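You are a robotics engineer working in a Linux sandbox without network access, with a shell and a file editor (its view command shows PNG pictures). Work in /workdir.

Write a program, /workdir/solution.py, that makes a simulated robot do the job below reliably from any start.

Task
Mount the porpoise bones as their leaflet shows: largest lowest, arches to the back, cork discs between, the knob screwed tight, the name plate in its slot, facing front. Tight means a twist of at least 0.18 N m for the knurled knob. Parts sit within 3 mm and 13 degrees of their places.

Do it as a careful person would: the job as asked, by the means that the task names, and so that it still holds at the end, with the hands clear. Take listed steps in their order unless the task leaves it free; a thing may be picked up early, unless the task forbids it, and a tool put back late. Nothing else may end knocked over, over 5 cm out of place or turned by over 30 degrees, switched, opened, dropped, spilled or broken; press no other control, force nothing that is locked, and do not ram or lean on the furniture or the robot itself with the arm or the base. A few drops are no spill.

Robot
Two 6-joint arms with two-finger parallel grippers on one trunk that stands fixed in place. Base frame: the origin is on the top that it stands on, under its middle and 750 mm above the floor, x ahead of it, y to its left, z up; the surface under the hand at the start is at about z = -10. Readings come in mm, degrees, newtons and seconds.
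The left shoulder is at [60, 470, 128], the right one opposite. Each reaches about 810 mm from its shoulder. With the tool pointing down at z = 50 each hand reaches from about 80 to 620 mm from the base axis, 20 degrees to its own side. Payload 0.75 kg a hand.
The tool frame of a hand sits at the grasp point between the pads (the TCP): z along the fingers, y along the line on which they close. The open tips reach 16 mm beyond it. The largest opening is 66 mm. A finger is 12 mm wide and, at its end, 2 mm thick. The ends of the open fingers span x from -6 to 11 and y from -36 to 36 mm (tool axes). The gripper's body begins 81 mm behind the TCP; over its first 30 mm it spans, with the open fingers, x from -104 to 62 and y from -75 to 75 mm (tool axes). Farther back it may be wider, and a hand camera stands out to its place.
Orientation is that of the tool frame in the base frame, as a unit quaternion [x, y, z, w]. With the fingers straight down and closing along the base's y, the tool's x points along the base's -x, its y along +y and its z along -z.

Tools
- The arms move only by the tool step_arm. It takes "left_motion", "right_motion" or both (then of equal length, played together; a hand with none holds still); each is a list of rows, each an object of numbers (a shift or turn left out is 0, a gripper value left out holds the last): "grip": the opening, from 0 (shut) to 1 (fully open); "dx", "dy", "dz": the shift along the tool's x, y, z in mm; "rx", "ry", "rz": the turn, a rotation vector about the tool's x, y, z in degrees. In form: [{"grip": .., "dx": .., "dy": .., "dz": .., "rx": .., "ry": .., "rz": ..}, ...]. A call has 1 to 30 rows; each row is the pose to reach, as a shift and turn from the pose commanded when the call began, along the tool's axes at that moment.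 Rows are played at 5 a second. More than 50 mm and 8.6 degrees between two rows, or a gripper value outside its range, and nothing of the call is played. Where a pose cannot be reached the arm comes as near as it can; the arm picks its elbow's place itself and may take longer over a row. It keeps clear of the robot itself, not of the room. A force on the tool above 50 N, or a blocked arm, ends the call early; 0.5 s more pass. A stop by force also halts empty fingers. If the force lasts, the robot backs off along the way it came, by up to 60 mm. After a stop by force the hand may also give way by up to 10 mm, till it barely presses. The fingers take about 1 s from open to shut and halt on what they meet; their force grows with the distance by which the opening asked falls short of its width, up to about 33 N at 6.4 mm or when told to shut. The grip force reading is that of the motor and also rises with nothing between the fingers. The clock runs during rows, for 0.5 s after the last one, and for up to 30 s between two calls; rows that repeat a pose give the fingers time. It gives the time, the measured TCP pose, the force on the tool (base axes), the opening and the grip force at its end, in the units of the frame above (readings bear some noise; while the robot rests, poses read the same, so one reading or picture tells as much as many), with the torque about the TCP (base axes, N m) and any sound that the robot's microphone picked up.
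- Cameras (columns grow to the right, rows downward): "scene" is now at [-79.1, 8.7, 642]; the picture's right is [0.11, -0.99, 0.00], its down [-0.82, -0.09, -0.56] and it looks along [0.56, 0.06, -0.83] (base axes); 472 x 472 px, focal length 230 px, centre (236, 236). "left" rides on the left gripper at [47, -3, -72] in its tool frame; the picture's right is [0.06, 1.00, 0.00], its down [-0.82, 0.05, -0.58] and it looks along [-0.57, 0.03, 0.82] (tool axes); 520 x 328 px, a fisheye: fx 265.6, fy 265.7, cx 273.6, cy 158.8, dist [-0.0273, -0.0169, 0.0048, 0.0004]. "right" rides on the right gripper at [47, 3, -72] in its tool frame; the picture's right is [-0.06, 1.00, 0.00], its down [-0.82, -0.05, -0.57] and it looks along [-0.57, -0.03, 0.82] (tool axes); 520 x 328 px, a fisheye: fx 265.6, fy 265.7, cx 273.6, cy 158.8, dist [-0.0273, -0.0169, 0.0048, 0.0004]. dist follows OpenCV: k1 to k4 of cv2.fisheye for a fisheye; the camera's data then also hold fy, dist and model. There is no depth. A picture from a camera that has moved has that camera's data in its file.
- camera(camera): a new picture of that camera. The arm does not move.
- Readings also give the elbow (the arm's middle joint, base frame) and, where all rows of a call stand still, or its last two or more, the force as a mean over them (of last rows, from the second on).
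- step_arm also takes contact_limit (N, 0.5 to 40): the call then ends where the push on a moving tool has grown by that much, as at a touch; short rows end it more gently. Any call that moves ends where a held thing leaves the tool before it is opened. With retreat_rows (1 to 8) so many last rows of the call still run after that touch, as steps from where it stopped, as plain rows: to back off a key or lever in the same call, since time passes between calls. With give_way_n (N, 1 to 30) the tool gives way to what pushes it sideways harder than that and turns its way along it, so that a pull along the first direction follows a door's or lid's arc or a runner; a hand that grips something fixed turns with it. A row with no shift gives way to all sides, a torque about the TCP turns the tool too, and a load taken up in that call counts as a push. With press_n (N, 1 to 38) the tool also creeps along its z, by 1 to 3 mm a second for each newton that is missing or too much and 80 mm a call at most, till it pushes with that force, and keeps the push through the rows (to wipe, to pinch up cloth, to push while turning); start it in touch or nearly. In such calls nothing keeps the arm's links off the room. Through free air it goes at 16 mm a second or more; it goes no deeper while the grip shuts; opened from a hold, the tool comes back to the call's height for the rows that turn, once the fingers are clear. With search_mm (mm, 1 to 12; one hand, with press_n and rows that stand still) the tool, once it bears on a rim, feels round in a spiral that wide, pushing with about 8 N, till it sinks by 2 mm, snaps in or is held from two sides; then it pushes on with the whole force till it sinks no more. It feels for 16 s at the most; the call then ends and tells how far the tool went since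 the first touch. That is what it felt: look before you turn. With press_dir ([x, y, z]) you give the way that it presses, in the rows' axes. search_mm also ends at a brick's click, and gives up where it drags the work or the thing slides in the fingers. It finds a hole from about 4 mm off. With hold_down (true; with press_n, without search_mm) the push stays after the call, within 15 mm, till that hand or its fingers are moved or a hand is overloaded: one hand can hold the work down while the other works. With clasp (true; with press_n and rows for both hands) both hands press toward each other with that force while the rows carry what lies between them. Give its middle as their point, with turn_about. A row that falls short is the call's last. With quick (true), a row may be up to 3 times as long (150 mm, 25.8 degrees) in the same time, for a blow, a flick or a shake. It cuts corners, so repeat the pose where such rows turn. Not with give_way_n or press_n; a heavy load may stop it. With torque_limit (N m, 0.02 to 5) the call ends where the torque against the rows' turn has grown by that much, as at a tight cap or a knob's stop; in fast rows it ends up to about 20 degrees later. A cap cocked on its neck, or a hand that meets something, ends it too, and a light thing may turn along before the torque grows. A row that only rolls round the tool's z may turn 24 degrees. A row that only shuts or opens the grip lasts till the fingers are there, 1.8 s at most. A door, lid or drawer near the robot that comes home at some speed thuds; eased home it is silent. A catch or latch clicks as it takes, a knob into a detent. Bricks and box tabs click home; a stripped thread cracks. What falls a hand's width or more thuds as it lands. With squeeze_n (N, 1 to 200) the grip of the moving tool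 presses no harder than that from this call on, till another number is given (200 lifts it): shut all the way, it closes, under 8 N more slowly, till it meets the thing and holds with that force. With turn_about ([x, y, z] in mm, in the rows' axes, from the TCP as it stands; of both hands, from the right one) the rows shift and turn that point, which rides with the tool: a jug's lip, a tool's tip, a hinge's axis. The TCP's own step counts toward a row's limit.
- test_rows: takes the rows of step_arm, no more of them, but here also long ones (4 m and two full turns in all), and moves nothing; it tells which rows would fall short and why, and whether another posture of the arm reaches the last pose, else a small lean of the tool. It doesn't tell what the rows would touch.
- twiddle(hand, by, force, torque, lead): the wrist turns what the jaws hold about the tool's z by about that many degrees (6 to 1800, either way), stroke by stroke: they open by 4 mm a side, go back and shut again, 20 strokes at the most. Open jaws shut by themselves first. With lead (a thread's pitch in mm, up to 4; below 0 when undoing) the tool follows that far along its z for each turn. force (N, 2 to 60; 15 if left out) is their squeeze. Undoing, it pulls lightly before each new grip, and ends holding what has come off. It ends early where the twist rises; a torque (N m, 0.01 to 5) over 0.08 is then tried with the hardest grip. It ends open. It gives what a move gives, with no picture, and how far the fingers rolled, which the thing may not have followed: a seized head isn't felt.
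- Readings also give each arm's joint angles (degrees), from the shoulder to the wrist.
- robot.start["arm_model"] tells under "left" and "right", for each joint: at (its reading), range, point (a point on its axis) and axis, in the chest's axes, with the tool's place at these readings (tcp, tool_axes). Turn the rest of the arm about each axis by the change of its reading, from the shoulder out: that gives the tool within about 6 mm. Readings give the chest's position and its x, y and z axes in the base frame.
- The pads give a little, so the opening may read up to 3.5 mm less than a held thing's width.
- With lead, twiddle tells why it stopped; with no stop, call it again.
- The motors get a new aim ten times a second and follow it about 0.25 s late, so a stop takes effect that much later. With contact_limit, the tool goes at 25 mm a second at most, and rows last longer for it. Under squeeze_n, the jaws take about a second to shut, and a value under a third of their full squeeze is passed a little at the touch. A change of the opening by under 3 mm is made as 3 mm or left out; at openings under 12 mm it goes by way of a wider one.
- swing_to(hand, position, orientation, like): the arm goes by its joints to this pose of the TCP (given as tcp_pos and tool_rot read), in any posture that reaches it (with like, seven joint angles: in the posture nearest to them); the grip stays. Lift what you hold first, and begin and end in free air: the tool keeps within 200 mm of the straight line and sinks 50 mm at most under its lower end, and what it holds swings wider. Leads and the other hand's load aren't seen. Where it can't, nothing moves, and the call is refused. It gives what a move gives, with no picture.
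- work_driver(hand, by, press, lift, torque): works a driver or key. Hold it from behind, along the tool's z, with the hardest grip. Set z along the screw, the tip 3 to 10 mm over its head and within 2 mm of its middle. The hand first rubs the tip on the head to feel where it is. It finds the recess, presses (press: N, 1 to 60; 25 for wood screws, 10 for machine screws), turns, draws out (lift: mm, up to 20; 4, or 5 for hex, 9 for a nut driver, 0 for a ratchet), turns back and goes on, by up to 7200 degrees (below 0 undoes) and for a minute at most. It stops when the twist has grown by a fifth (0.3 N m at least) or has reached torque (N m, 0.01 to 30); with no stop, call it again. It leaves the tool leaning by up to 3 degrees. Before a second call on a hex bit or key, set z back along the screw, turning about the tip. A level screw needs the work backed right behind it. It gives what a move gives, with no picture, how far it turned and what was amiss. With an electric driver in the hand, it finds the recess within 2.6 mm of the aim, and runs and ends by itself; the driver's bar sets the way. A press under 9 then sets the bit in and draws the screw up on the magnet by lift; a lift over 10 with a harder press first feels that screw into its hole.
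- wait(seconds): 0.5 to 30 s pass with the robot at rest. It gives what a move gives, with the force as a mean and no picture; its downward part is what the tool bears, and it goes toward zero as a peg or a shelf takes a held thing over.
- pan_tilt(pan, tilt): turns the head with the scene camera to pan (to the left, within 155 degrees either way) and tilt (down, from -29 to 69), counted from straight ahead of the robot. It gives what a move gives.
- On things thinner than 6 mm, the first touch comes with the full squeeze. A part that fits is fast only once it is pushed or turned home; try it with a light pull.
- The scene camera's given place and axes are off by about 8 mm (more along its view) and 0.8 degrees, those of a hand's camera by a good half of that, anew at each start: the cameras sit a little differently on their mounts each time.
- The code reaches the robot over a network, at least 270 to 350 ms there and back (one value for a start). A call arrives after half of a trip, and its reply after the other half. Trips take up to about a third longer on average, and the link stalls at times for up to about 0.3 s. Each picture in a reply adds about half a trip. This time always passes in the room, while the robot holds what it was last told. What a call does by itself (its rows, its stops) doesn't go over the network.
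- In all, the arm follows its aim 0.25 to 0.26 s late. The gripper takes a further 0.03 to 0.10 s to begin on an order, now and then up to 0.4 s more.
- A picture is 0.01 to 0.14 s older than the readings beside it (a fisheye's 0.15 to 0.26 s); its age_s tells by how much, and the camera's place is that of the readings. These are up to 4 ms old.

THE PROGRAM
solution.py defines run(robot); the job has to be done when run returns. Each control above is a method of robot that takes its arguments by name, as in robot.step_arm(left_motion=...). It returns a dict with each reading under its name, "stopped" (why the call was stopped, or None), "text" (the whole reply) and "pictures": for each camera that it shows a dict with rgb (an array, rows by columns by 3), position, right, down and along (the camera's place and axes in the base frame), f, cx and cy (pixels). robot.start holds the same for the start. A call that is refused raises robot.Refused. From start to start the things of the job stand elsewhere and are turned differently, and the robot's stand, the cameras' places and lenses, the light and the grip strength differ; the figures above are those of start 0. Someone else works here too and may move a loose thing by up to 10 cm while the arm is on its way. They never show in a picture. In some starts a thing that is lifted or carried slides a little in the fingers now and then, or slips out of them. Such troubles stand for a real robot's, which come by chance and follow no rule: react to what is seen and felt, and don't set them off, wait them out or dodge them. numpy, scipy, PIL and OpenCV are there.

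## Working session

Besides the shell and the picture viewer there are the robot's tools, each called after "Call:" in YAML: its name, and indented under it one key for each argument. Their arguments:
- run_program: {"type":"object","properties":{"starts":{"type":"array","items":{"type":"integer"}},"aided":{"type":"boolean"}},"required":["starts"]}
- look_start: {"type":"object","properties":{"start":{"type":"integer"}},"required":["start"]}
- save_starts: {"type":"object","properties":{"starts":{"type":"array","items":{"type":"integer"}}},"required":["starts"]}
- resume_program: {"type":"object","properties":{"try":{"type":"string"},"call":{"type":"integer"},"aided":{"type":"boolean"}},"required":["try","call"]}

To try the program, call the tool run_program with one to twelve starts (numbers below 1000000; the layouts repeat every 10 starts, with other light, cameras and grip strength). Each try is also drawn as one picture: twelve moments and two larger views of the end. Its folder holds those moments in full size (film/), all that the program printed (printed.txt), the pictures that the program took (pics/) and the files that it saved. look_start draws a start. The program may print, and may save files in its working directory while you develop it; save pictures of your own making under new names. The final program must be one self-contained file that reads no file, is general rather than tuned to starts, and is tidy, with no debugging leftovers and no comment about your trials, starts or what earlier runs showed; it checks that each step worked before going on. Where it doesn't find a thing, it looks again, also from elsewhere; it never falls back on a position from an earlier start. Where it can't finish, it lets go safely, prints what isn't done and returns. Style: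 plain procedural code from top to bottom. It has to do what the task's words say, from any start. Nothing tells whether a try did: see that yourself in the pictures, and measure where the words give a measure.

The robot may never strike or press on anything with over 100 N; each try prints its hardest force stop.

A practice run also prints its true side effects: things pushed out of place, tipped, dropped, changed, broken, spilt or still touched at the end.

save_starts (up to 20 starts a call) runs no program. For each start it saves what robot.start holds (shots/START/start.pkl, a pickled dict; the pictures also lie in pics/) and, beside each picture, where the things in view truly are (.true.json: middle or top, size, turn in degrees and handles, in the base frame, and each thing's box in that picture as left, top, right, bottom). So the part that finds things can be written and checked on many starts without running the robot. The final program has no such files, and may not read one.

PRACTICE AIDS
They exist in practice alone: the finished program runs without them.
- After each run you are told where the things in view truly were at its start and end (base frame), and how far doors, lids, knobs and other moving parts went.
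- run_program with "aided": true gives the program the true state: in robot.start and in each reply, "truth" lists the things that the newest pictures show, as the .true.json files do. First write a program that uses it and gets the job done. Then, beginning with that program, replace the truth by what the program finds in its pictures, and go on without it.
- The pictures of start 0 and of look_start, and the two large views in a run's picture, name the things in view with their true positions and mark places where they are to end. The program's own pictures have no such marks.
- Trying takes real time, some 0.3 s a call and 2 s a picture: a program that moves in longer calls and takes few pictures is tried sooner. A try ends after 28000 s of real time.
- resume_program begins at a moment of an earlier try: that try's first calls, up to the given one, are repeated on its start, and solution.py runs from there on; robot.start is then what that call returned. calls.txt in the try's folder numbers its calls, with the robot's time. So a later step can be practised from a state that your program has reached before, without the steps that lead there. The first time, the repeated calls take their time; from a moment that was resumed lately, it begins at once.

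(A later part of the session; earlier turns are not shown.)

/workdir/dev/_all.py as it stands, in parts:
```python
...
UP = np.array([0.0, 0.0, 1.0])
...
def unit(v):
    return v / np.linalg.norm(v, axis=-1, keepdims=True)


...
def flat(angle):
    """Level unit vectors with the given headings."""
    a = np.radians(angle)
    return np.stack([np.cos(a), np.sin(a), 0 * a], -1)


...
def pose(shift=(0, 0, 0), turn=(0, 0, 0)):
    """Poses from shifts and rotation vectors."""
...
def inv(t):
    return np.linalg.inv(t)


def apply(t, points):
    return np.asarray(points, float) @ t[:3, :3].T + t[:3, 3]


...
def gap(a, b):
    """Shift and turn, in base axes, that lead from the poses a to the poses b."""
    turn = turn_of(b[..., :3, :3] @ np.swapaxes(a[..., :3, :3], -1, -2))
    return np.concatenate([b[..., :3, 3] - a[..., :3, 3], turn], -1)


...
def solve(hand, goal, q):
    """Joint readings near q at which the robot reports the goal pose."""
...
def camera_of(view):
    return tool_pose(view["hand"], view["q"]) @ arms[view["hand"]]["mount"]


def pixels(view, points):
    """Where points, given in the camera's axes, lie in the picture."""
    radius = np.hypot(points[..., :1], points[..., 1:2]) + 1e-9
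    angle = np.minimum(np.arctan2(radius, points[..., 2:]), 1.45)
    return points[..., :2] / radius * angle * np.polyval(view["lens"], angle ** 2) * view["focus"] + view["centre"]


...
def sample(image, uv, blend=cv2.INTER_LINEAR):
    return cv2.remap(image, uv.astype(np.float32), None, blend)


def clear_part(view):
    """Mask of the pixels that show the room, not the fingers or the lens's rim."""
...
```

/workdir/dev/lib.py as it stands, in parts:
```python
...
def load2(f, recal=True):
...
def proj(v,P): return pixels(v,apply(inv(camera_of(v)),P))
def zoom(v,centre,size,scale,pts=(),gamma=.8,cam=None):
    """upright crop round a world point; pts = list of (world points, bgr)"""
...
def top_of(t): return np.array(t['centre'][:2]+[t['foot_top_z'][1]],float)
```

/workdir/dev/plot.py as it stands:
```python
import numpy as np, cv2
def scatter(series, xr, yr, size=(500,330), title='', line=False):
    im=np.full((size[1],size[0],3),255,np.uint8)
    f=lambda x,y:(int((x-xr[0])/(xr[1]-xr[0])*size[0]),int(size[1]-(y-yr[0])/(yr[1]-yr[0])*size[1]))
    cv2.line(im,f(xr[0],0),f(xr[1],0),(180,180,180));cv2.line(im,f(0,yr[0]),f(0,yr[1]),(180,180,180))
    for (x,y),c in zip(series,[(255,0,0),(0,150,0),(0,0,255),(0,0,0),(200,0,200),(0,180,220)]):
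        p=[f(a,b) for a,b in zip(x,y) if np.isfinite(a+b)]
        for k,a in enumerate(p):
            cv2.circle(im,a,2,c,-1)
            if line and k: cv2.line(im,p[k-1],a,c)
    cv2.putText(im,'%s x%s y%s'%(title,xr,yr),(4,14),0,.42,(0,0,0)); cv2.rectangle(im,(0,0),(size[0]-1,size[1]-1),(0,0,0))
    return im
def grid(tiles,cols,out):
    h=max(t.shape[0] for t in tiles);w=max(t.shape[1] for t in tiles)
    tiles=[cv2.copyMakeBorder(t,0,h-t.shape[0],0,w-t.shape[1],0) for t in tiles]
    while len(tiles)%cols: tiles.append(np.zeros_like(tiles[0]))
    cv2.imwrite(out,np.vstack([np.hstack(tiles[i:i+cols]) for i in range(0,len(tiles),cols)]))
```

View /workdir/v/m1.png

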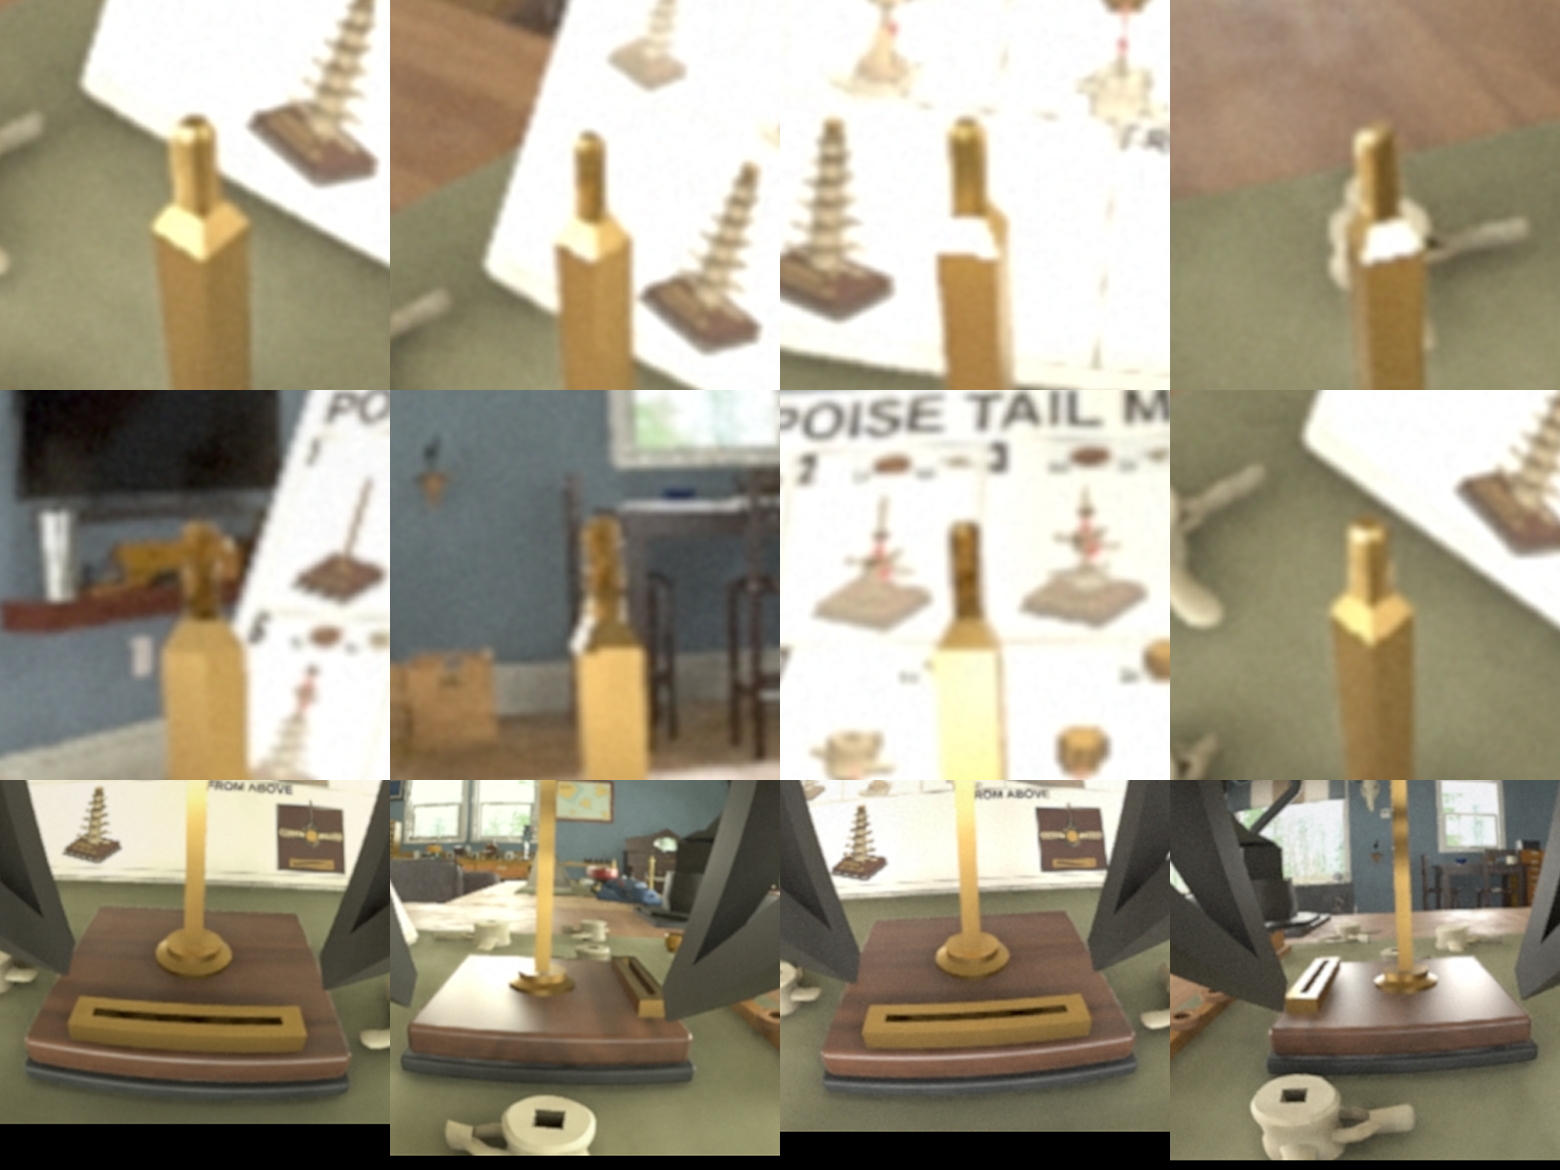

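```bash
cd /workdir; cat >> dev/lib.py <<'E'
def ortho(v,origin,ex,ey,size,k,tick=5,gamma=.8,raw=False):
    w,h=size
    X,Y=np.meshgrid((np.arange(w)-w/2)/k,(h/2-np.arange(h))/k)
    P=origin+X[...,None]*ex+Y[...,None]*ey
    im=sample(v['rgb'],proj(v,P),cv2.INTER_CUBIC)[...,::-1]
    if raw: return im
    return ticks((255*(im/255)**gamma).astype(np.uint8),k,tick)
def ticks(im,k,tick):
    im=np.ascontiguousarray(im); h,w=im.shape[:2]
    for i in range(-40,41):
        for j in range(-40,41):
            x,y=int(round(w/2+i*tick*k)),int(round(h/2-j*tick*k))
            if 0<=x<w and 0<=y<h: cv2.circle(im,(x,y),1,(0,0,255) if i==0 or j==0 else (255,80,0),-1)
    return im
E
cat > dev/t3.py <<'E'
from lib import *
out=[]
for st in (10,18):
    V,T=load2('runs/011_start%d/log.pkl'%st)
    stand=[t for t in T if 'stand' in t['name']][0]; tip=top_of(stand); print(stand)
    W=[v for v in V if v['tag']=='tip'][-8:]
    for v in (W[0],W[4],W[5],W[6]):
        d=unit((tip-camera_of(v)[:3,3])*[1,1,0]); out.append(ortho(v,tip-[0,0,10],np.cross(d,UP),UP,(390,390),10))
    W=[v for v in V if v['tag']=='base']; base=tip*[1,1,0]+[0,0,stand['foot_top_z'][0]]; bk=flat(stand['yaw']+90); lf=np.cross(UP,bk)
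    for v in (W[3],W[9]):
        d=unit((tip-camera_of(v)[:3,3])*[1,1,0]); out.append(ortho(v,base+[0,0,30],np.cross(d,UP),UP,(390,390),8))
    out.append(ortho(W[3],base+lf*stand['size'][0]/2-bk*40+[0,0,20],-bk,UP,(390,390),7))
    out.append(ortho(W[0],base-bk*stand['size'][1]/2+lf*40+[0,0,20],-lf,UP,(390,390),7))
tiles(out,4,'v/m1.png')
E
python3 dev/t3.py
```

```text
{'name': 'bone display stand', 'centre': [320.0, 31.0, 95.0], 'size': [126.0, 121.0, 199.0], 'yaw': -88.0, 'tilt': 0, 'foot_top_z': [-4.0, 195.0]}
{'name': 'bone display stand', 'centre': [339.0, -100.0, 112.0], 'size': [140.0, 134.0, 221.0], 'yaw': -94.0, 'tilt': 0, 'foot_top_z': [2.0, 223.0]}
```

View /workdir/v/m1.png

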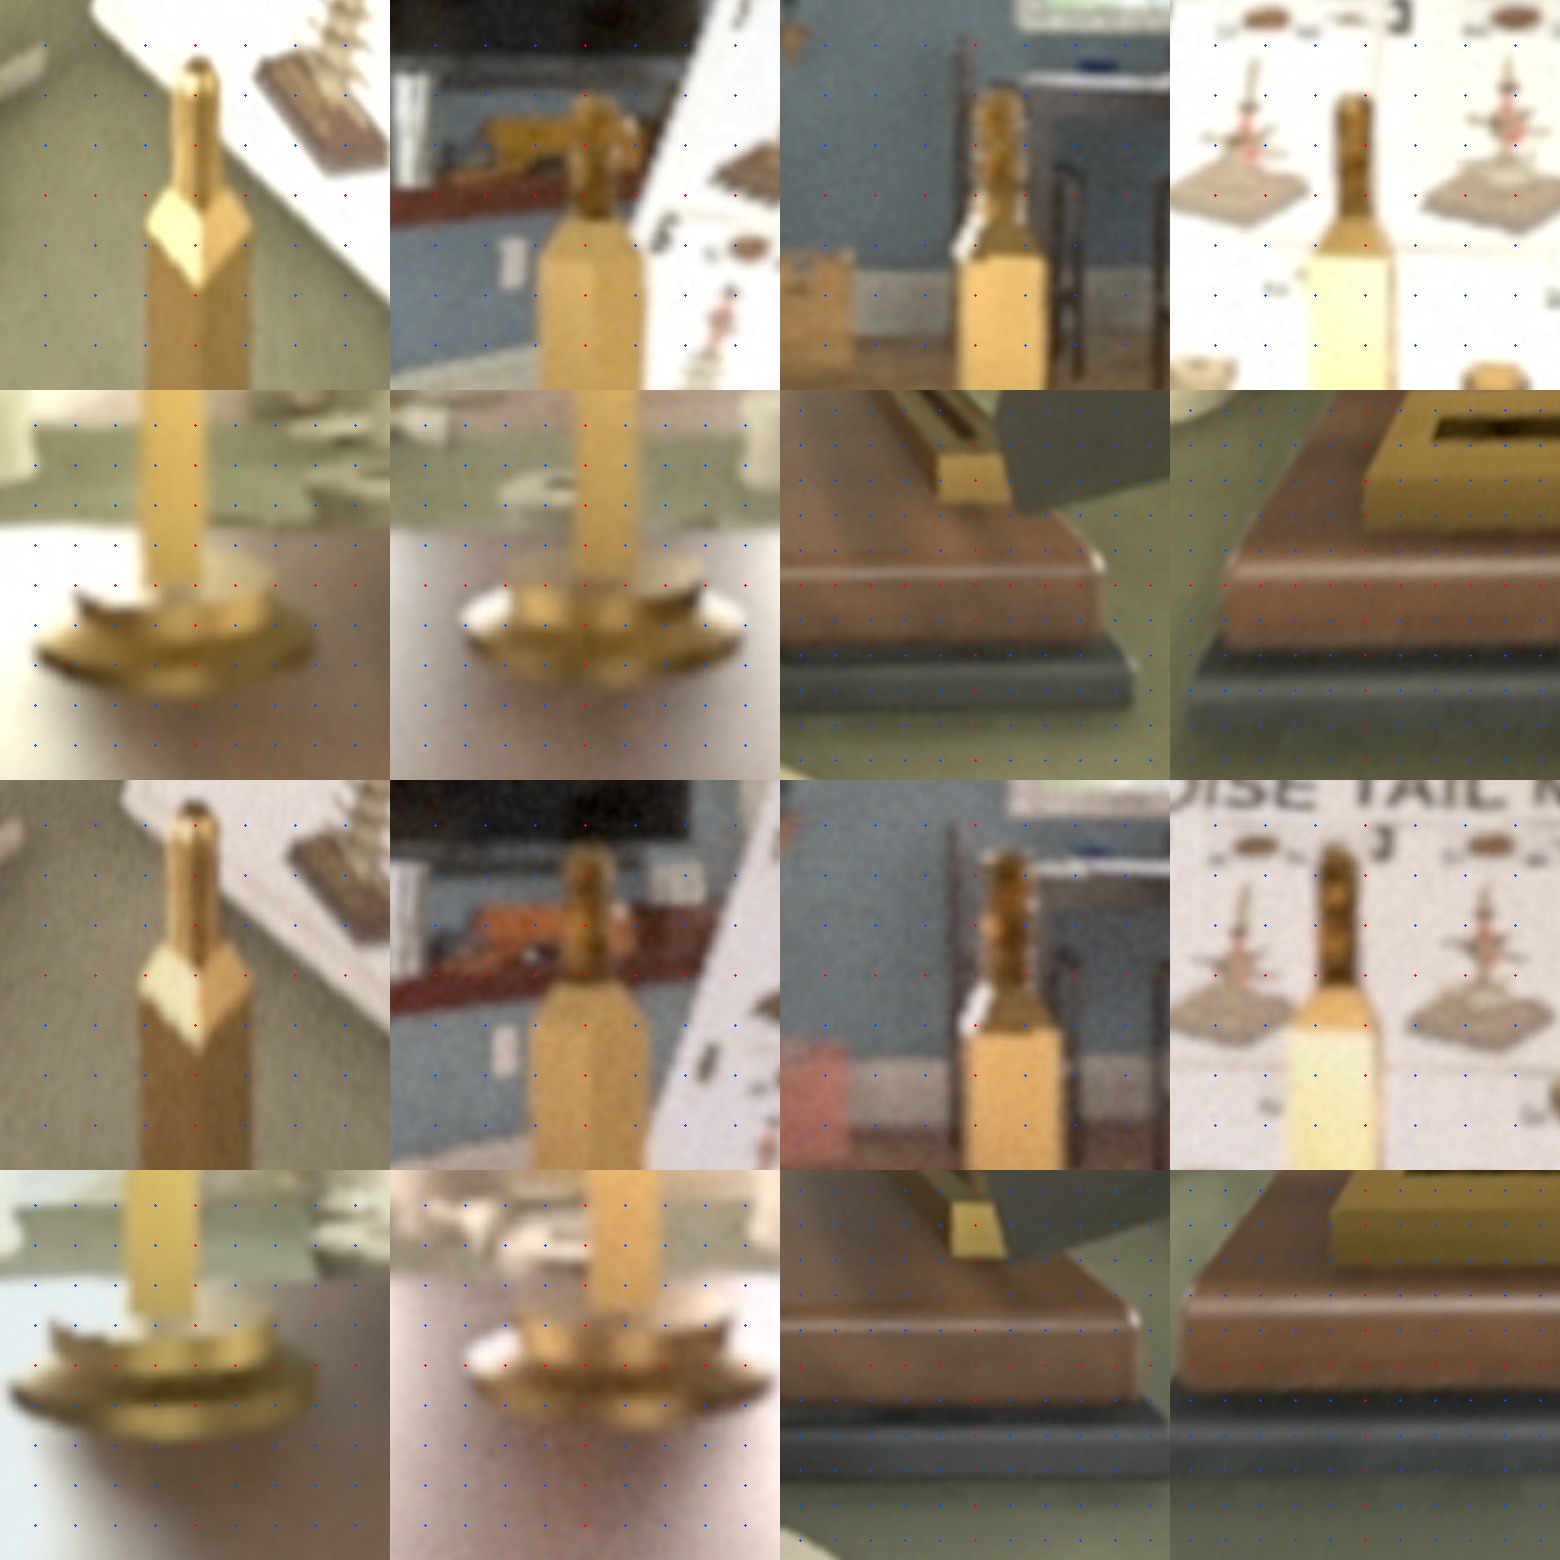

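```bash
cd /workdir; cat >> dev/lib.py <<'E'
NAMES=['largest','second largest','third largest','third smallest','second smallest','smallest']
def bone_truth(T,k):
    t=[t for t in T if t['name']==NAMES[k]+' vertebra'][0]
    s=t['size'][0]/(120-14*k); R=(20-1.5*k)*s
    c=top_of(t)-flat(t['yaw']+90)*(t['size'][1]/2-R)
    return t,pose(c,(0,0,t['yaw']+90)),s
def views_of(V,t): return [v for v in V if v['tag']==t['name']+str(t['centre'])]
E
cat > dev/t3.py <<'E'
from lib import *
out=[]
V,T=load2('runs/011_start10/log.pkl')
for k in (0,1,3,5):
    t,P,s=bone_truth(T,k); W=views_of(V,t); H=t['size'][2]
    ex,ey=-P[:3,1],P[:3,0]
    for dz in (0,-H/2):
        ims=[ortho(v,P[:3,3]+UP*dz+ey*(15 if dz else 0),ex,ey,(780,390) if 0 else (520,390),(4 if dz else 8)*(1.5 if k>2 else 1),raw=True) for v in W[:5]+W[-2:-1]]
        out.append(ticks(np.median(ims,0).astype(np.uint8),(4 if dz else 8)*(1.5 if k>2 else 1),5))
    v=W[-1]; d=unit((P[:3,3]-camera_of(v)[:3,3])*[1,1,0]); out.append(ortho(v,P[:3,3]-UP*H/2,np.cross(d,UP),UP,(520,390),5))
tiles(out,3,'v/m1.png')
E
python3 dev/t3.py
```

```text
(no output)
```

View /workdir/v/m1.png

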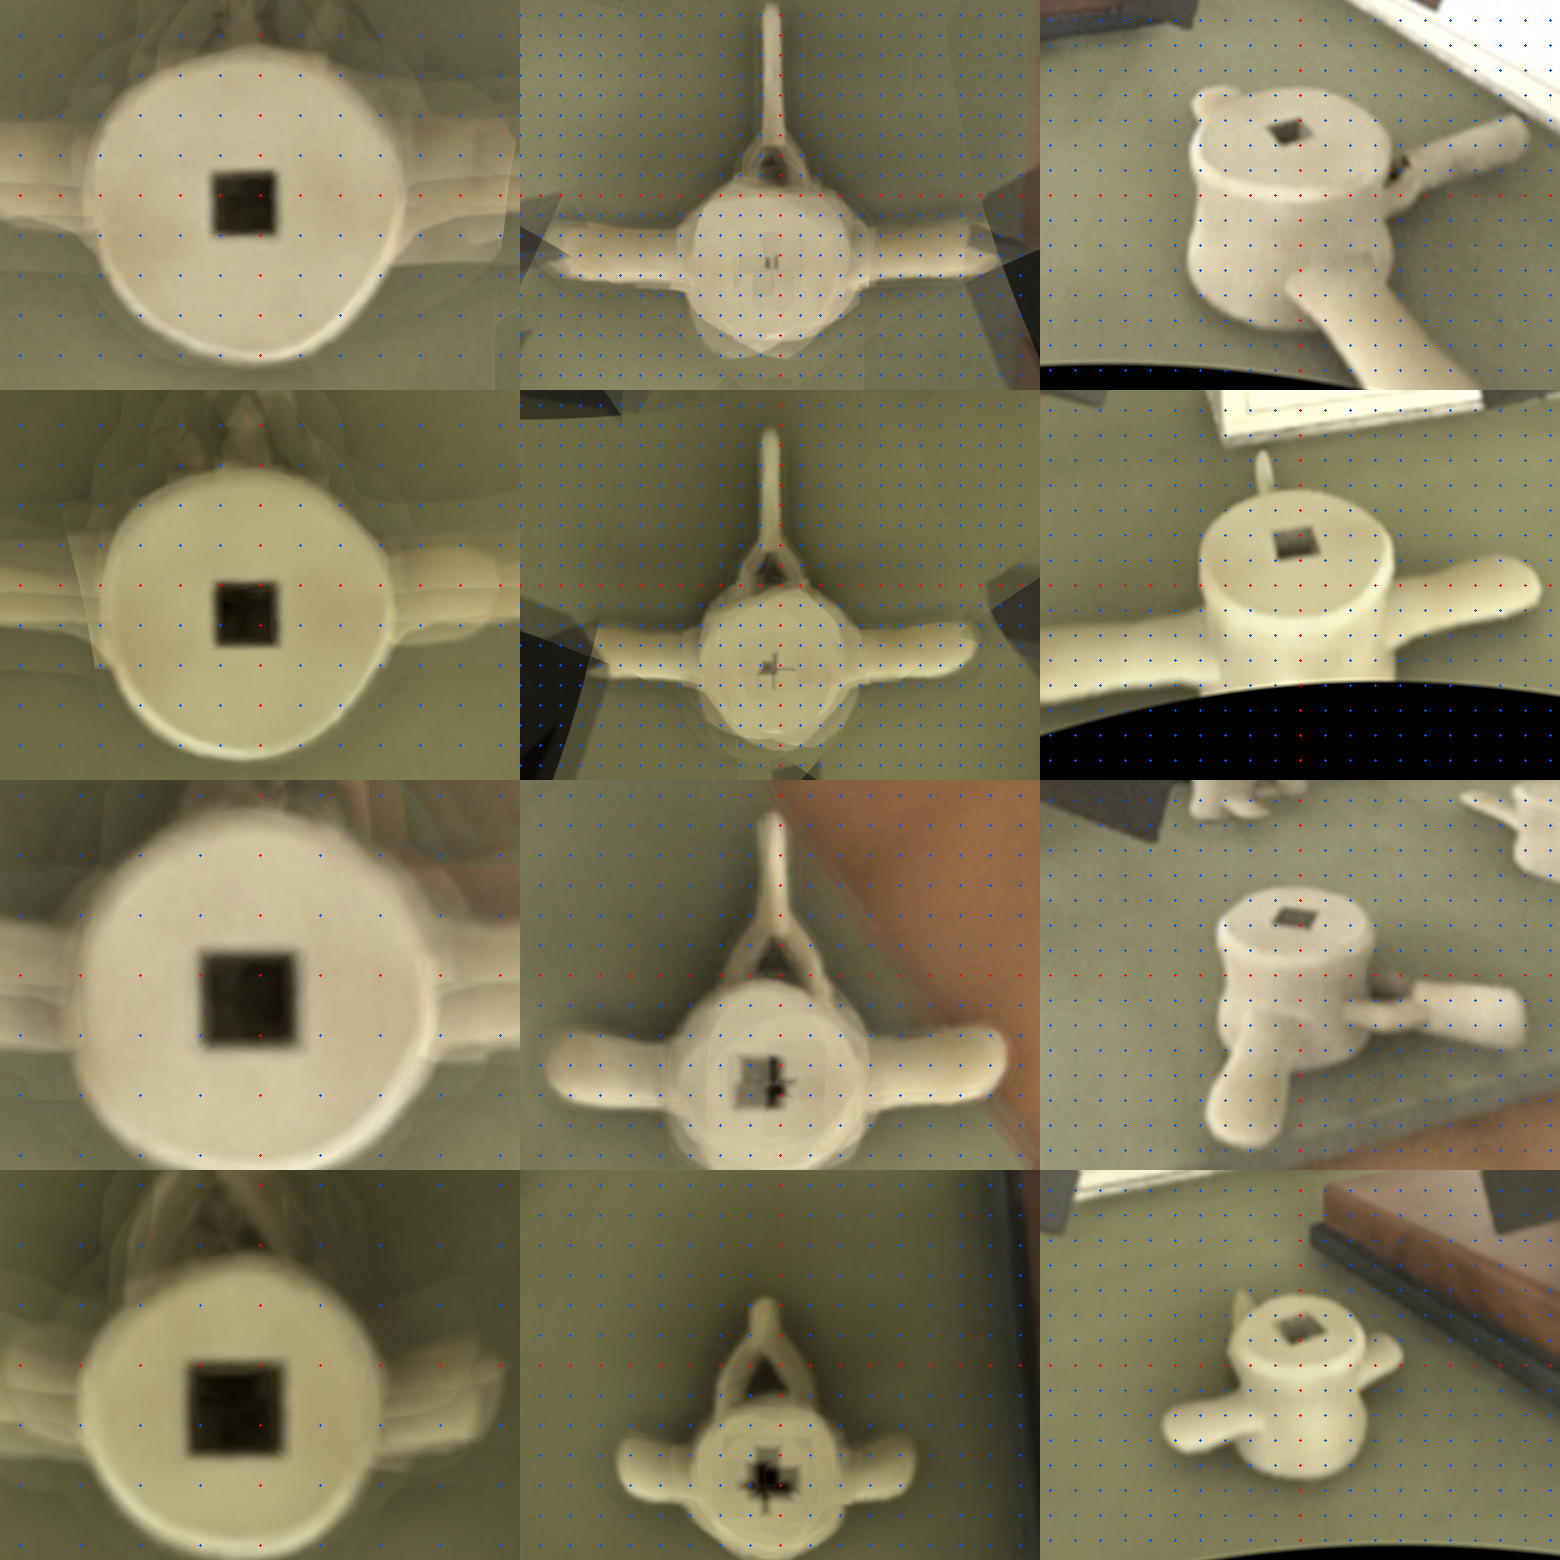

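```bash
cd /workdir; cat > dev/t3.py <<'E'
from lib import *
out=[]
for st in (10,18):
  V,T=load2('runs/011_start%d/log.pkl'%st)
  t=[t for t in T if 'disc' in t['name']][3]; W=views_of(V,t); c=top_of(t); print(t)
  bk=flat(t['yaw']+90); lf=np.cross(UP,bk)
  out.append(ticks(np.median([ortho(v,c,-lf,bk,(390,390),8,raw=True) for v in W],0).astype(np.uint8),8,5))
  t2=[t for t in T if 'disc' in t['name']][0]; v=views_of(V,t2)[0]; out.append(zoom(v,top_of(t2),(390,390),3))
  t=[t for t in T if 'knob' in t['name']][0]; W=views_of(V,t); c=top_of(t); print(t)
  out.append(ticks(np.median([ortho(v,c,-lf,bk,(390,390),8,raw=True) for v in W[:5]],0).astype(np.uint8),8,5))
  v=W[-1]; d=unit((c-camera_of(v)[:3,3])*[1,1,0]); out.append(ortho(v,c-UP*10,np.cross(d,UP),UP,(390,390),8))
  t=[t for t in T if 'plate' in t['name']][0]; W=views_of(V,t); c=top_of(t); print(t)
  out.append(ticks(np.median([ortho(v,c-UP*20,-lf,bk,(390,390),4,raw=True) for v in W[:5]],0).astype(np.uint8),4,5))
  out.append(ortho(W[5],c-UP*13-bk*2,-lf,UP,(390,390),4))
  out.append(zoom(W[7],c-UP*10,(390,390),2))
  out.append(zoom(W[6],c-UP*10,(390,390),2))
tiles(out,4,'v/m1.png')
E
python3 dev/t3.py
```

```text
{'name': 'cork disc', 'centre': [197.0, -47.0, 7.0], 'size': [24.0, 24.0, 5.0], 'yaw': -88.0, 'tilt': 0, 'foot_top_z': [5.0, 10.0]}
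{'name': 'knurled knob', 'centre': [193.0, -164.0, 6.0], 'size': [24.0, 24.0, 20.0], 'yaw': -33.0, 'tilt': 0, 'foot_top_z': [-4.0, 16.0]}
{'name': 'name plate', 'centre': [182.0, 205.0, 9.0], 'size': [66.0, 4.0, 27.0], 'yaw': -88.0, 'tilt': 0, 'foot_top_z': [-4.0, 23.0]}
{'name': 'cork disc', 'centre': [193.0, -170.0, 14.0], 'size': [27.0, 27.0, 5.0], 'yaw': -94.0, 'tilt': 0, 'foot_top_z': [12.0, 17.0]}
{'name': 'knurled knob', 'centre': [183.0, -288.0, 13.0], 'size': [27.0, 27.0, 23.0], 'yaw': 40.0, 'tilt': 0, 'foot_top_z': [2.0, 25.0]}
{'name': 'name plate', 'centre': [209.0, 110.0, 17.0], 'size': [73.0, 4.0, 30.0], 'yaw': -94.0, 'tilt': 0, 'foot_top_z': [2.0, 32.0]}
```

View /workdir/v/m1.png

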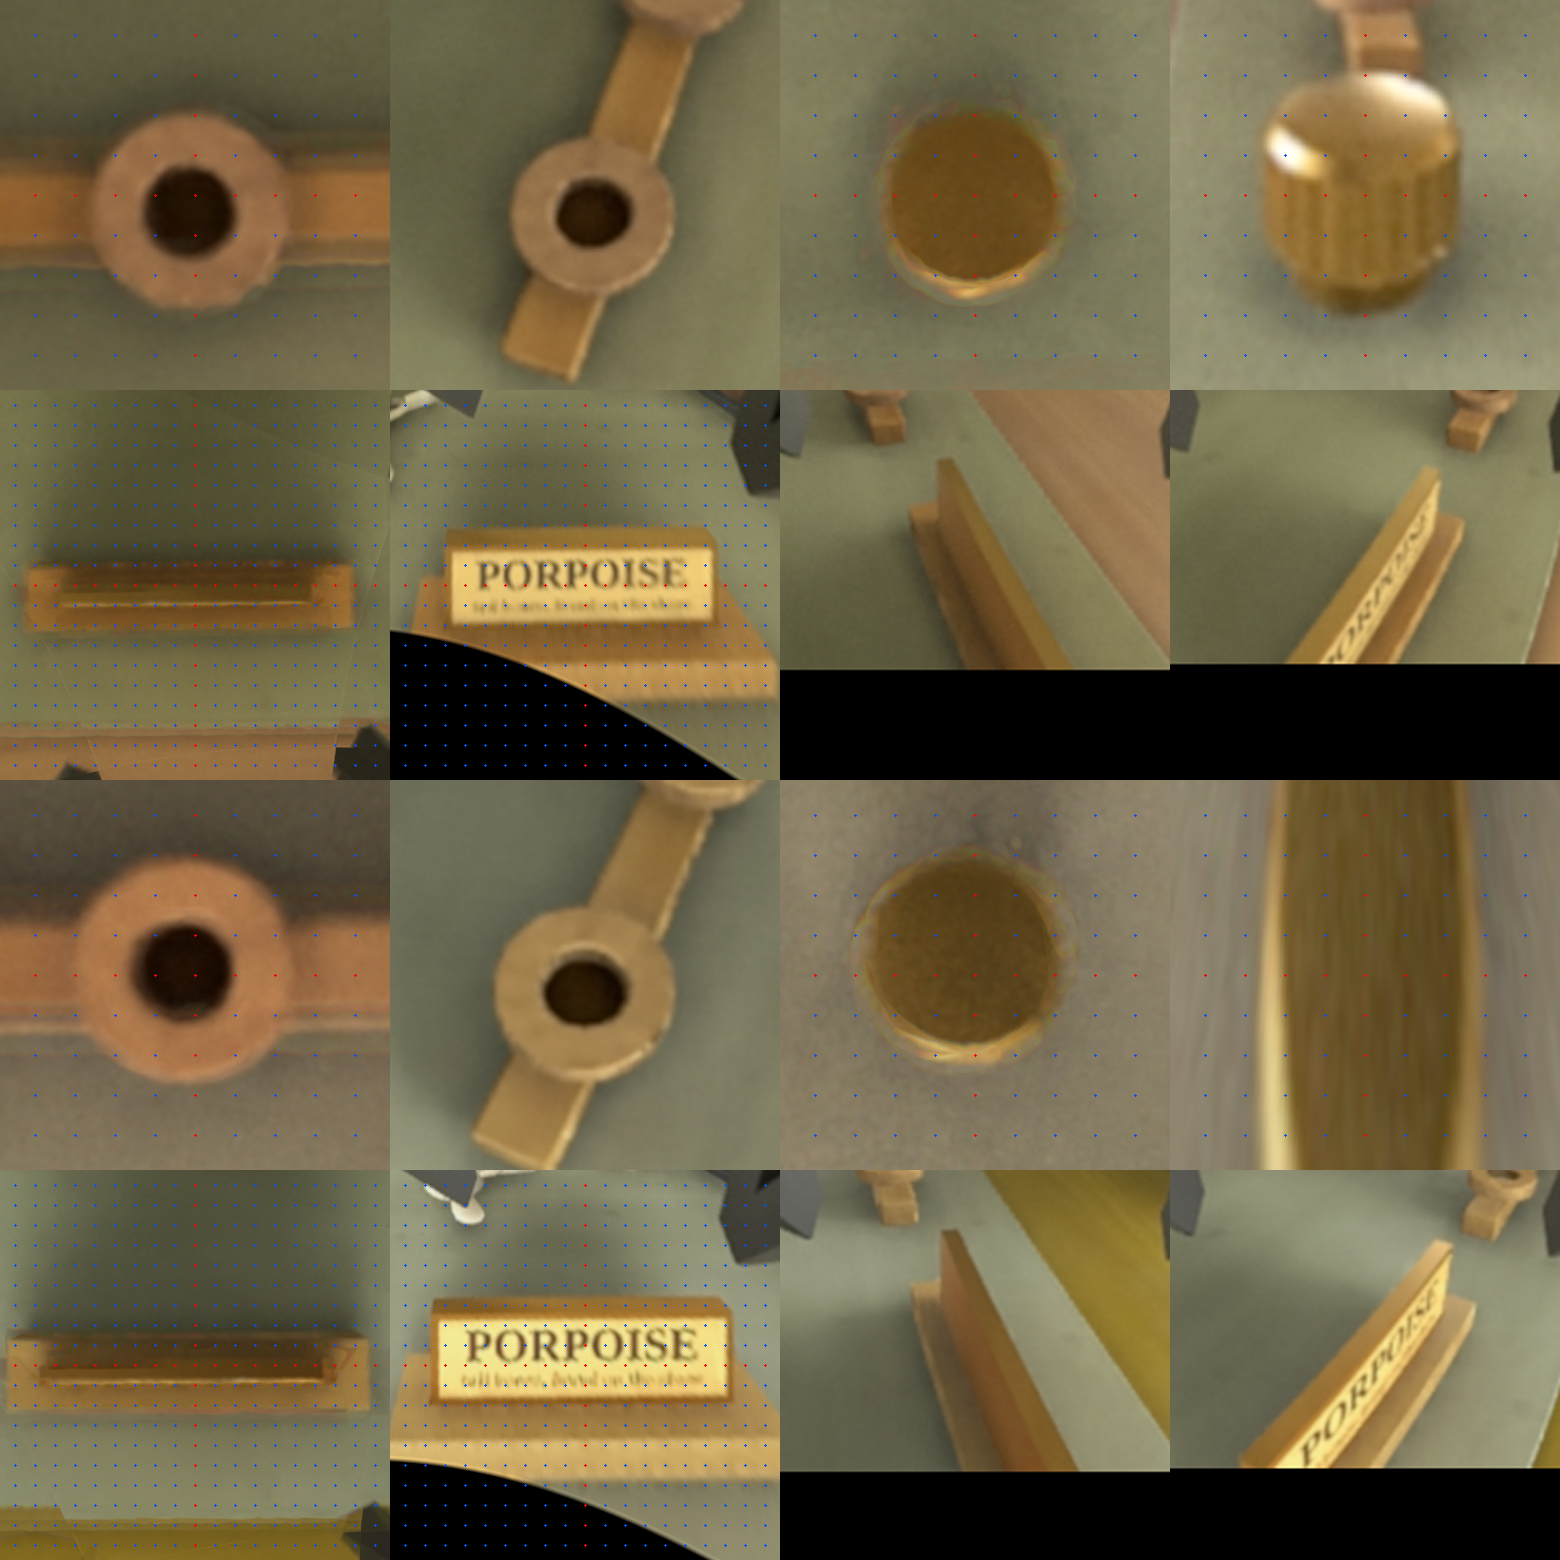

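```bash
cd /workdir/dev/parts; cat > 55_fit.py <<'E'

# ---------------------------------------------------------------- fitting outlines to pictures

PALE = np.array([0.0, 0.35, 0.65])    # colour weights that make bone stand out,
WARM = np.array([1.0, -0.2, -0.8])    # brass, cork and wood,
LIGHT = np.array([0.5, 0.5, 0.0])     # and any face against a dark hole


def curve(points, contrast, seen=True, bulge=0.0):
    """Edge pieces along a line of points. The side that contrast favours lies to the left as
    seen from the camera; a rounded edge shows bulge mm to the right of its line."""
    count = len(points) - 1
    return np.column_stack([points[:-1], points[1:], np.broadcast_to(contrast, (count, 3)),
                            np.broadcast_to(seen, count), np.broadcast_to(bulge, count)])


def line(a, b, count, contrast, seen=True, bulge=0.0):
    return curve(np.linspace(a, b, count + 1), contrast, seen, bulge)


def colours(view):
    if "smooth" not in view:
        view["smooth"] = cv2.GaussianBlur(view["rgb"], (0, 0), 0.7)
    return view["smooth"]


def edge_places(shape, placed, sizes, view, camera):
    """The shape's edge pieces, with their middles, left normals and lengths in the picture."""
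    t = inv(camera) @ placed
    edges = shape(sizes, inv(t)[:3, 3])
    ends = apply(t, edges[:, :6].reshape(-1, 2, 3))
    middle = ends.mean(1)
    across = np.cross(middle, ends[:, 1] - ends[:, 0])
    across *= edges[:, 10:] / (np.linalg.norm(across, axis=1, keepdims=True) + 1e-9)
    uv = pixels(view, ends + across[:, None])
    along = uv[:, 1] - uv[:, 0]
    length = np.linalg.norm(along, axis=1) + 1e-9
    return edges, uv.mean(1), along[:, ::-1] * [1, -1] / length[:, None], length


def edge_strength(view, edges, middle, left, length, offsets):
    """How plainly each piece's edge shows at each offset along its normal, from 0 to 1."""
    steps = np.arange(offsets[0] - 1, offsets[-1] + 1.1, 0.5)
    uv = middle[:, None] + left[:, None] * steps[:, None]
    aside = (left[:, ::-1] * [1, -1] * np.clip(length / 3, 0.6, 3)[:, None])[:, None]
    rgb = sum(sample(colours(view), uv + k * aside).astype(float) for k in (-1, 0, 1)) / 3
    level = np.einsum("nkc,nc->nk", rgb, edges[:, 6:9])
    rise = np.maximum(level[:, 4:] - level[:, :-4], 0)
    clear = sample(clear_part(view), uv, cv2.INTER_NEAREST)
    return rise / (rise + 14) * np.minimum(clear[:, 4:], clear[:, :-4])


def best_shift(jac, strength, offsets, spread):
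    """Search the unknowns at random, in ever narrower rounds, for where most edges show."""
    rng, rows = np.random.default_rng(0), np.arange(len(jac))
    mean, root = np.zeros(len(spread)), np.diag(spread)
    for blur in (5, 4, 3, 2, 1.5):
        soft = ndimage.gaussian_filter1d(strength, blur, axis=1, mode="constant")
        tries = mean + rng.standard_normal((1200, len(spread))) @ root.T
        columns = np.clip(np.round(2 * (tries @ jac.T - offsets[0])), 0, len(offsets) - 1).astype(int)
        score = soft[rows, columns].mean(1) - 0.002 * ((tries / spread) ** 2).sum(1)
        elite = tries[np.argsort(-score)[:30]]
        mean = elite[:6].mean(0)
        root = np.linalg.cholesky(np.atleast_2d(np.cov(elite.T)) + np.diag((0.03 * spread) ** 2))
    return mean


def fit(shape, placed, sizes, spread, views, cameras=None, search=8):
    """Fit a shape's pose and sizes to the pictures, starting from a guess with the given spread
    (shifts, turns, sizes). Returns the pose, the sizes and the share of edges found."""
    cameras = [camera_of(view) for view in views] if cameras is None else cameras
    spread = np.pad(np.array(spread, float), (0, 6 + len(sizes) - len(spread)))
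    free = np.flatnonzero(spread)
    slack = np.concatenate([spread[free], np.full(2 * len(views), 0.5 if len(views) > 1 else 0.01)])
    x, share = np.zeros(len(slack)), 0.0

    def state(values):
        full = np.zeros(len(spread))
        full[free] = values[:len(free)]
        return placed @ pose(full[:3], full[3:6]), sizes + full[6:]

    for turn, width in enumerate((search, min(search, 5), 3, 2, 2)):
        offsets, parts = np.arange(-width, width + 0.1, 0.5), []
        for k, (view, camera) in enumerate(zip(views, cameras)):
            edges, middle, left, length = edge_places(shape, *state(x), view, camera)
            own = slice(len(free) + 2 * k, len(free) + 2 * k + 2)
            jac = np.zeros((len(edges), len(x)))
            for n, nudge in enumerate(np.eye(len(x))[:len(free)] * 0.01):
                jac[:, n] = ((edge_places(shape, *state(x + nudge), view, camera)[1] - middle) * left).sum(1) / 0.01
            jac[:, own], middle = left, middle + x[own]
            near = middle[:, None] + left[:, None] * [[-1.5], [1.5]]
            keep = (edges[:, 9] > 0) & (length > 0.5) & sample(clear_part(view), near, cv2.INTER_NEAREST).all(1)
            if keep.any():
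                strength = edge_strength(view, edges[keep], middle[keep], left[keep], length[keep], offsets)
                parts.append((jac[keep], strength, edges[keep, 9] * np.minimum(length[keep] / 4, 1)))
        if sum(len(part[0]) for part in parts) < 12:
            return placed, sizes, 0.0
        jac, strength, worth = (np.concatenate(column) for column in zip(*parts))
        if turn == 0:
            x[:len(free)] = best_shift(jac[:, :len(free)], strength * worth[:, None], offsets, spread[free])
            continue
        rows = np.arange(len(jac))
        peak = (strength * np.exp(-0.5 * (offsets / width) ** 2))[:, 1:-1].argmax(1) + 1
        before, top, after = (strength[rows, peak + k] for k in (-1, 0, 1))
        miss = offsets[peak] + np.clip(0.25 * (after - before) / np.maximum(2 * top - before - after, 1e-3), -0.5, 0.5)
        step = np.zeros(len(x))
        for scale in (width / 2, width / 3, width / 3):
            weight = 4 * worth * top ** 2 / (1 + ((miss - jac @ step) / scale) ** 2) ** 2
            step = np.linalg.solve((jac.T * weight) @ jac + np.diag(slack ** -2.0),
                                   jac.T @ (weight * miss) - x / slack ** 2)
        x += step
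        share = np.average((np.abs(miss - jac @ step) < 1) & (top > 0.3), weights=worth)
    return *state(x), share

E
cat > 57_shapes.py <<'E'

# ---------------------------------------------------------------- the shapes of the things
# A part's origin is the middle of its top face; x points to its back and z up.

def rim(radius, z, eye, contrast, low, high, round_off=0.0, count=36):
    """A level circle; seen where the wall below it faces the eye by between low and high."""
    angles = np.linspace(0, 360, count + 1)
    points = flat(angles) * (radius - round_off) + UP * z
    facing = (flat(angles[1:] - 180 / count) * unit(eye - (points[1:] + points[:-1]) / 2)).sum(1)
    return curve(points, contrast, (facing > low) & (facing < high), round_off)


def tube(points, radius, contrast, seen=True):
    """Both sides of a round bar."""
    radius, seen = (np.broadcast_to(v, len(points) - 1) for v in (radius, seen))
    return np.vstack([curve(points, contrast, seen, radius), curve(points[::-1], contrast, seen[::-1], radius[::-1])])


def oblong(x0, x1, y0, y1, z, counts, contrast, seen=(1, 1, 1, 1), inset=0.12):
    """A level rectangle without its corners: front, right, back and left side."""
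    corners = np.array([[x0, y1, z], [x0, y0, z], [x1, y0, z], [x1, y1, z], [x0, y1, z]], float)
    return np.vstack([line(a + inset * (b - a), b + inset * (a - b), counts[k % 2], contrast, seen[k])
                      for k, (a, b) in enumerate(zip(corners, corners[1:]))])


def bone_sizes(rank, scale):
    """Body radius, height, hole width, half span of the wings, length of the spine."""
    return scale * np.array([19.9 - 1.45 * rank, 24 - rank, 8.3, 60 - 7 * rank, 65 - 7.1 * rank])


def bone_edges(sizes, eye):
    radius, height, hole, span, spine = sizes
    parts = [oblong(-hole / 2, hole / 2, -hole / 2, hole / 2, 0, (4, 4), -LIGHT, (2, 2, 2, 2), 0.16),
             rim(radius, -1.5, eye, PALE, -1, 0.1, 1.5), rim(radius, 1.5 - height, eye, PALE, 0.25, 1, 1.5)]
    limbs = ((90, radius + 2, span - 4, 0.28 * height, 2.8, 1.2), (-90, radius + 2, span - 4, 0.28 * height, 2.8, 1.2),
             (0, radius + 12, spine - 2, 2.0, 0.2 * height, 0))
    for angle, first, last, wide, thick, sweep in limbs:
        out, side = flat(angle), flat(angle + 90)
        points = out * np.linspace(first, last, 9)[:, None] + [sweep, 0, -height / 2]
        middle = (points[1:] + points[:-1]) / 2
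        sight = eye - middle
        slant = np.arctan2(sight[:, 2], np.abs(sight @ side))
        level = sight[:, :2] / np.maximum(sight[:, 2:], 1e-3)
        past = np.clip(-(middle[:, :2] * level).sum(1) / (level ** 2 + 1e-9).sum(1), -height / 2, height / 2)
        seen = np.linalg.norm(middle[:, :2] + past[:, None] * level, axis=1) > radius + 2
        parts.append(tube(points, np.hypot(wide * np.sin(slant), thick * np.cos(slant)), PALE, 0.3 * seen))
        tip = out * (last + (4 if angle else 2) - wide) + flat(angle + np.linspace(-40, 40, 4)) * (wide - 1.5)
        parts.append(curve(tip + [sweep, 0, -height / 2], PALE, 0.3 * seen[-1], 1.5))
    return np.vstack(parts)


def disc_edges(sizes, eye):
    radius, height, hole = sizes
    return np.vstack([rim(radius, -0.5, eye, WARM, -1, 0.05, 0.5, 28), rim(radius, 0.5 - height, eye, WARM, 0.05, 1, 0.5, 28),
                      rim(hole, 0, eye, -LIGHT, -0.05, 1, 0, 18)])


def knob_edges(sizes, eye):
    radius, height, body, neck = sizes
    return np.vstack([rim(radius, -2.5, eye, WARM, -1, 0.0, 2.5, 28), rim(radius, 1 - body, eye, WARM, 0.0, 0.45, 1, 28),
                      tube(np.linspace(-3, 1 - body, 5)[:, None] * UP, radius, WARM, math.hypot(*eye[:2]) > 0.4 * eye[2]),
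                      rim(neck, -height, eye, WARM, (radius - neck) / math.hypot(radius - neck, height - body), 1, 0, 20)])


def plate_edges(sizes, eye):
    length, thick, height, shown = sizes
    x, y = thick / 2, length / 2
    facing = (eye[0] < -x, eye[1] < -y, eye[0] > x, eye[1] > y)
    parts = [oblong(-x, x, -y, y, 0, (14, 2), WARM, [not f for f in facing], 0.04),
             oblong(-x, x, -y, y, -height, (14, 2), WARM, [f and shown > height - 1 for f in facing], 0.04)]
    for k, corner in enumerate(([-x, -y, 0], [x, -y, 0], [x, y, 0], [-x, y, 0])):
        ends = [corner - UP, corner - UP * (shown - 1)]
        parts.append(line(*ends[::-1 if facing[k] else 1], 6, WARM, facing[k] != facing[(k + 1) % 4]))
    return np.vstack(parts)


def stand_edges(sizes, eye):
    """The stand's origin is on the rod's axis, level with the top of the wooden block."""
    top, side, stud, front, back, half, block, near, far, wide, rise, slot_x, slot_w, slot_l, collar = sizes
    facing = (eye[0] < front, eye[1] < -half, eye[0] > back, eye[1] > half)
    parts = [oblong(front, back, -half, half, -1, (14, 14), WARM, [not f for f in facing]),
             oblong(front, back, -half, half, -block, (14, 14), WARM, facing)]
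    facing = (eye[0] < near, eye[1] < -wide, eye[0] > far, eye[1] > wide)
    parts += [oblong(near, far, -wide, wide, rise, (12, 3), LIGHT, [not f for f in facing]),
              oblong(near, far, -wide, wide, 0, (12, 3), LIGHT, facing),
              oblong(slot_x - slot_w, slot_x + slot_w, -slot_l, slot_l, rise, (12, 2), -LIGHT),
              rim(collar, 0.5, eye, LIGHT, 0, 1, 0, 20)]
    outline = side / 2 * np.abs(unit(eye[:2])).sum()
    parts += [tube(np.linspace(15, top - 17, 36)[:, None] * UP, outline, WARM),
              tube(np.linspace(top - 10, top - 1.5, 5)[:, None] * UP, stud, WARM),
              rim(stud, top - 1, eye, WARM, -1, -0.2, 1, 6)]
    return np.vstack(parts)

E
cd /workdir; cat >> dev/lib.py <<'E'
def overlay(shape,P,sz,v,size=(390,300),scale=2,cam=None,centre=None):
    cam=camera_of(v) if cam is None else cam
    e,m,l,ln=edge_places(shape,P,sz,v,cam)
    ok=(e[:,9]>0)&(sample(clear_part(v),m[None],cv2.INTER_NEAREST)[0]>0)
    return zoom(v,apply(P,(0,0,-5) if centre is None else centre),size,scale,[(m[ok],(0,0,255))],cam=cam)
E
cat > dev/t4.py <<'E'
from lib import *
out=[]
for st in (10,18,3):
  V,T=load2('runs/011_start%d/log.pkl'%st)
  for k in range(6):
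    t,P,s=bone_truth(T,k); W=views_of(V,t); t0=time.time()
    sz=bone_sizes(k,s)
    P1,s1,sh=fit(bone_edges,P,sz,[3,3,3,5,5,3],W)
    P2,s2,sh=fit(bone_edges,P1,s1,[1,1,1,2,2,1,.7,1,.5,2,2],W,search=3)
    print(st,k,round(s,3),gap(P,P2),'sizes/s',s2/s,'d',(s2-sz)/s,round(sh,2),'tilt',t['tilt'],round(time.time()-t0,1))
    if st==18 and k in(0,3,5) or st==3 and k==2: out+=[overlay(bone_edges,P2,s2,v) for v in (W[0],W[2],W[6],W[-1])]
tiles(out,4,'v/m1.png')
E
python3 dev/t4.py
```

```text
10 0 1.0 [-1.26  1.88  0.1  -0.76  2.17  0.85] sizes/s [19.86 26.63  7.97 59.44 64.99] d [-0.04  2.63 -0.33 -0.56 -0.01] 0.81 tilt 0 0.7
10 1 1.0 [-3.4   2.32  0.44  0.69  2.12  0.34] sizes/s [18.35 25.55  7.89 50.71 57.89] d [-0.1   2.55 -0.41 -2.29 -0.01] 0.85 tilt 0 0.7
10 2 1.0 [-4.19  2.69  0.62  0.4   1.15  0.12] sizes/s [16.92 22.87  7.86 44.24 50.8 ] d [-0.08  0.87 -0.44 -1.76 -0.  ] 0.84 tilt 0 0.8
10 3 1.0 [-1.09  1.91  0.26 -0.49  1.99  0.07] sizes/s [15.53 20.88  7.92 38.29 43.77] d [-0.02 -0.12 -0.38 -0.71  0.07] 0.81 tilt 0 0.7
10 4 1.0 [-2.47  1.26  0.67 -0.94  1.04  0.42] sizes/s [14.09 19.89  7.88 31.73 36.6 ] d [-0.01 -0.11 -0.42 -0.27 -0.  ] 0.86 tilt 0 0.7
10 5 1.0 [-3.5   2.48  0.56  0.3   0.88  0.59] sizes/s [12.57 18.86  7.86 24.72 29.5 ] d [-0.08 -0.14 -0.44 -0.28  0.  ] 0.91 tilt 0 0.7
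18 0 1.108 [ 2.9   3.58  2.93 -0.23  1.2   0.21] sizes/s [19.95 25.88  7.9  58.78 65.  ] d [ 0.05  1.88 -0.4  -1.22 -0.  ] 0.82 tilt 0 0.7
18 1 1.113 [-2.52  4.2   2.29  0.63  1.41  0.14] sizes/s [18.33 24.89  7.99 52.42 57.92] d [-0.12  1.89 -0.31 -0.58  0.02] 0.83 tilt 0 0.8
18 2 1.109 [-2.64  3.89  1.5   0.19  1.09 -1.01] sizes/s [16.96 22.    8.04 45.03 50.75] d [-0.04  0.   -0.26 -0.97 -0.05] 0.81 tilt 0 0.8
18 3 1.115 [ 3.12  2.53  2.12 -0.72  1.23 -0.  ] sizes/s [15.38 20.9   7.84 38.22 43.7 ] d [-0.17 -0.1  -0.46 -0.78 -0.  ] 0.82 tilt 0 0.8
18 4 1.109 [ 1.06  1.98  2.08 -0.89  0.82 -0.33] sizes/s [14.01 19.9   7.88 31.36 36.6 ] d [-0.09 -0.1  -0.42 -0.64 -0.  ] 0.84 tilt 0 0.8
18 5 1.12 [-1.96  3.39  3.4   0.42  0.69  0.32] sizes/s [12.4  18.65  7.91 24.27 29.53] d [-0.25 -0.35 -0.39 -0.73  0.03] 0.88 tilt 0 0.7
3 0 0.967 [ 0.05 -0.2  -3.35  3.54  3.12 -1.63] sizes/s [19.51 24.37  7.57 59.97 65.  ] d [-0.39  0.37 -0.73 -0.03 -0.  ] 0.15 tilt 10 0.7
3 1 0.962 [ 4.29 -2.74 -2.2   1.1   1.67  0.04] sizes/s [18.34 23.05  8.07 52.18 57.9 ] d [-0.11  0.05 -0.23 -0.82 -0.  ] 0.81 tilt 0 0.6
3 2 0.967 [  4.84  -0.18 -10.73 -12.52   1.69   0.08] sizes/s [16.77 22.11  7.97 44.77 50.8 ] d [-0.23  0.11 -0.33 -1.23 -0.  ] 0.78 tilt 12 0.8
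3 3 0.962 [ 0.45 -4.47 -5.39  3.49  2.34 -0.21] sizes/s [15.57 21.64  8.09 38.17 43.7 ] d [ 0.02  0.64 -0.21 -0.83 -0.  ] 0.87 tilt 4 0.7
3 4 0.969 [ 1.23 -4.22 -2.91  0.09  1.67 -0.19] sizes/s [13.98 19.83  8.   31.67 36.6 ] d [-0.12 -0.17 -0.3  -0.33 -0.  ] 0.85 tilt 0 0.7
3 5 0.98 [ 3.36 -2.21 -1.2   0.87  1.02  0.15] sizes/s [12.37 18.41  7.9  24.79 29.5 ] d [-0.28 -0.59 -0.4  -0.21 -0.  ] 0.89 tilt 0 0.7
```

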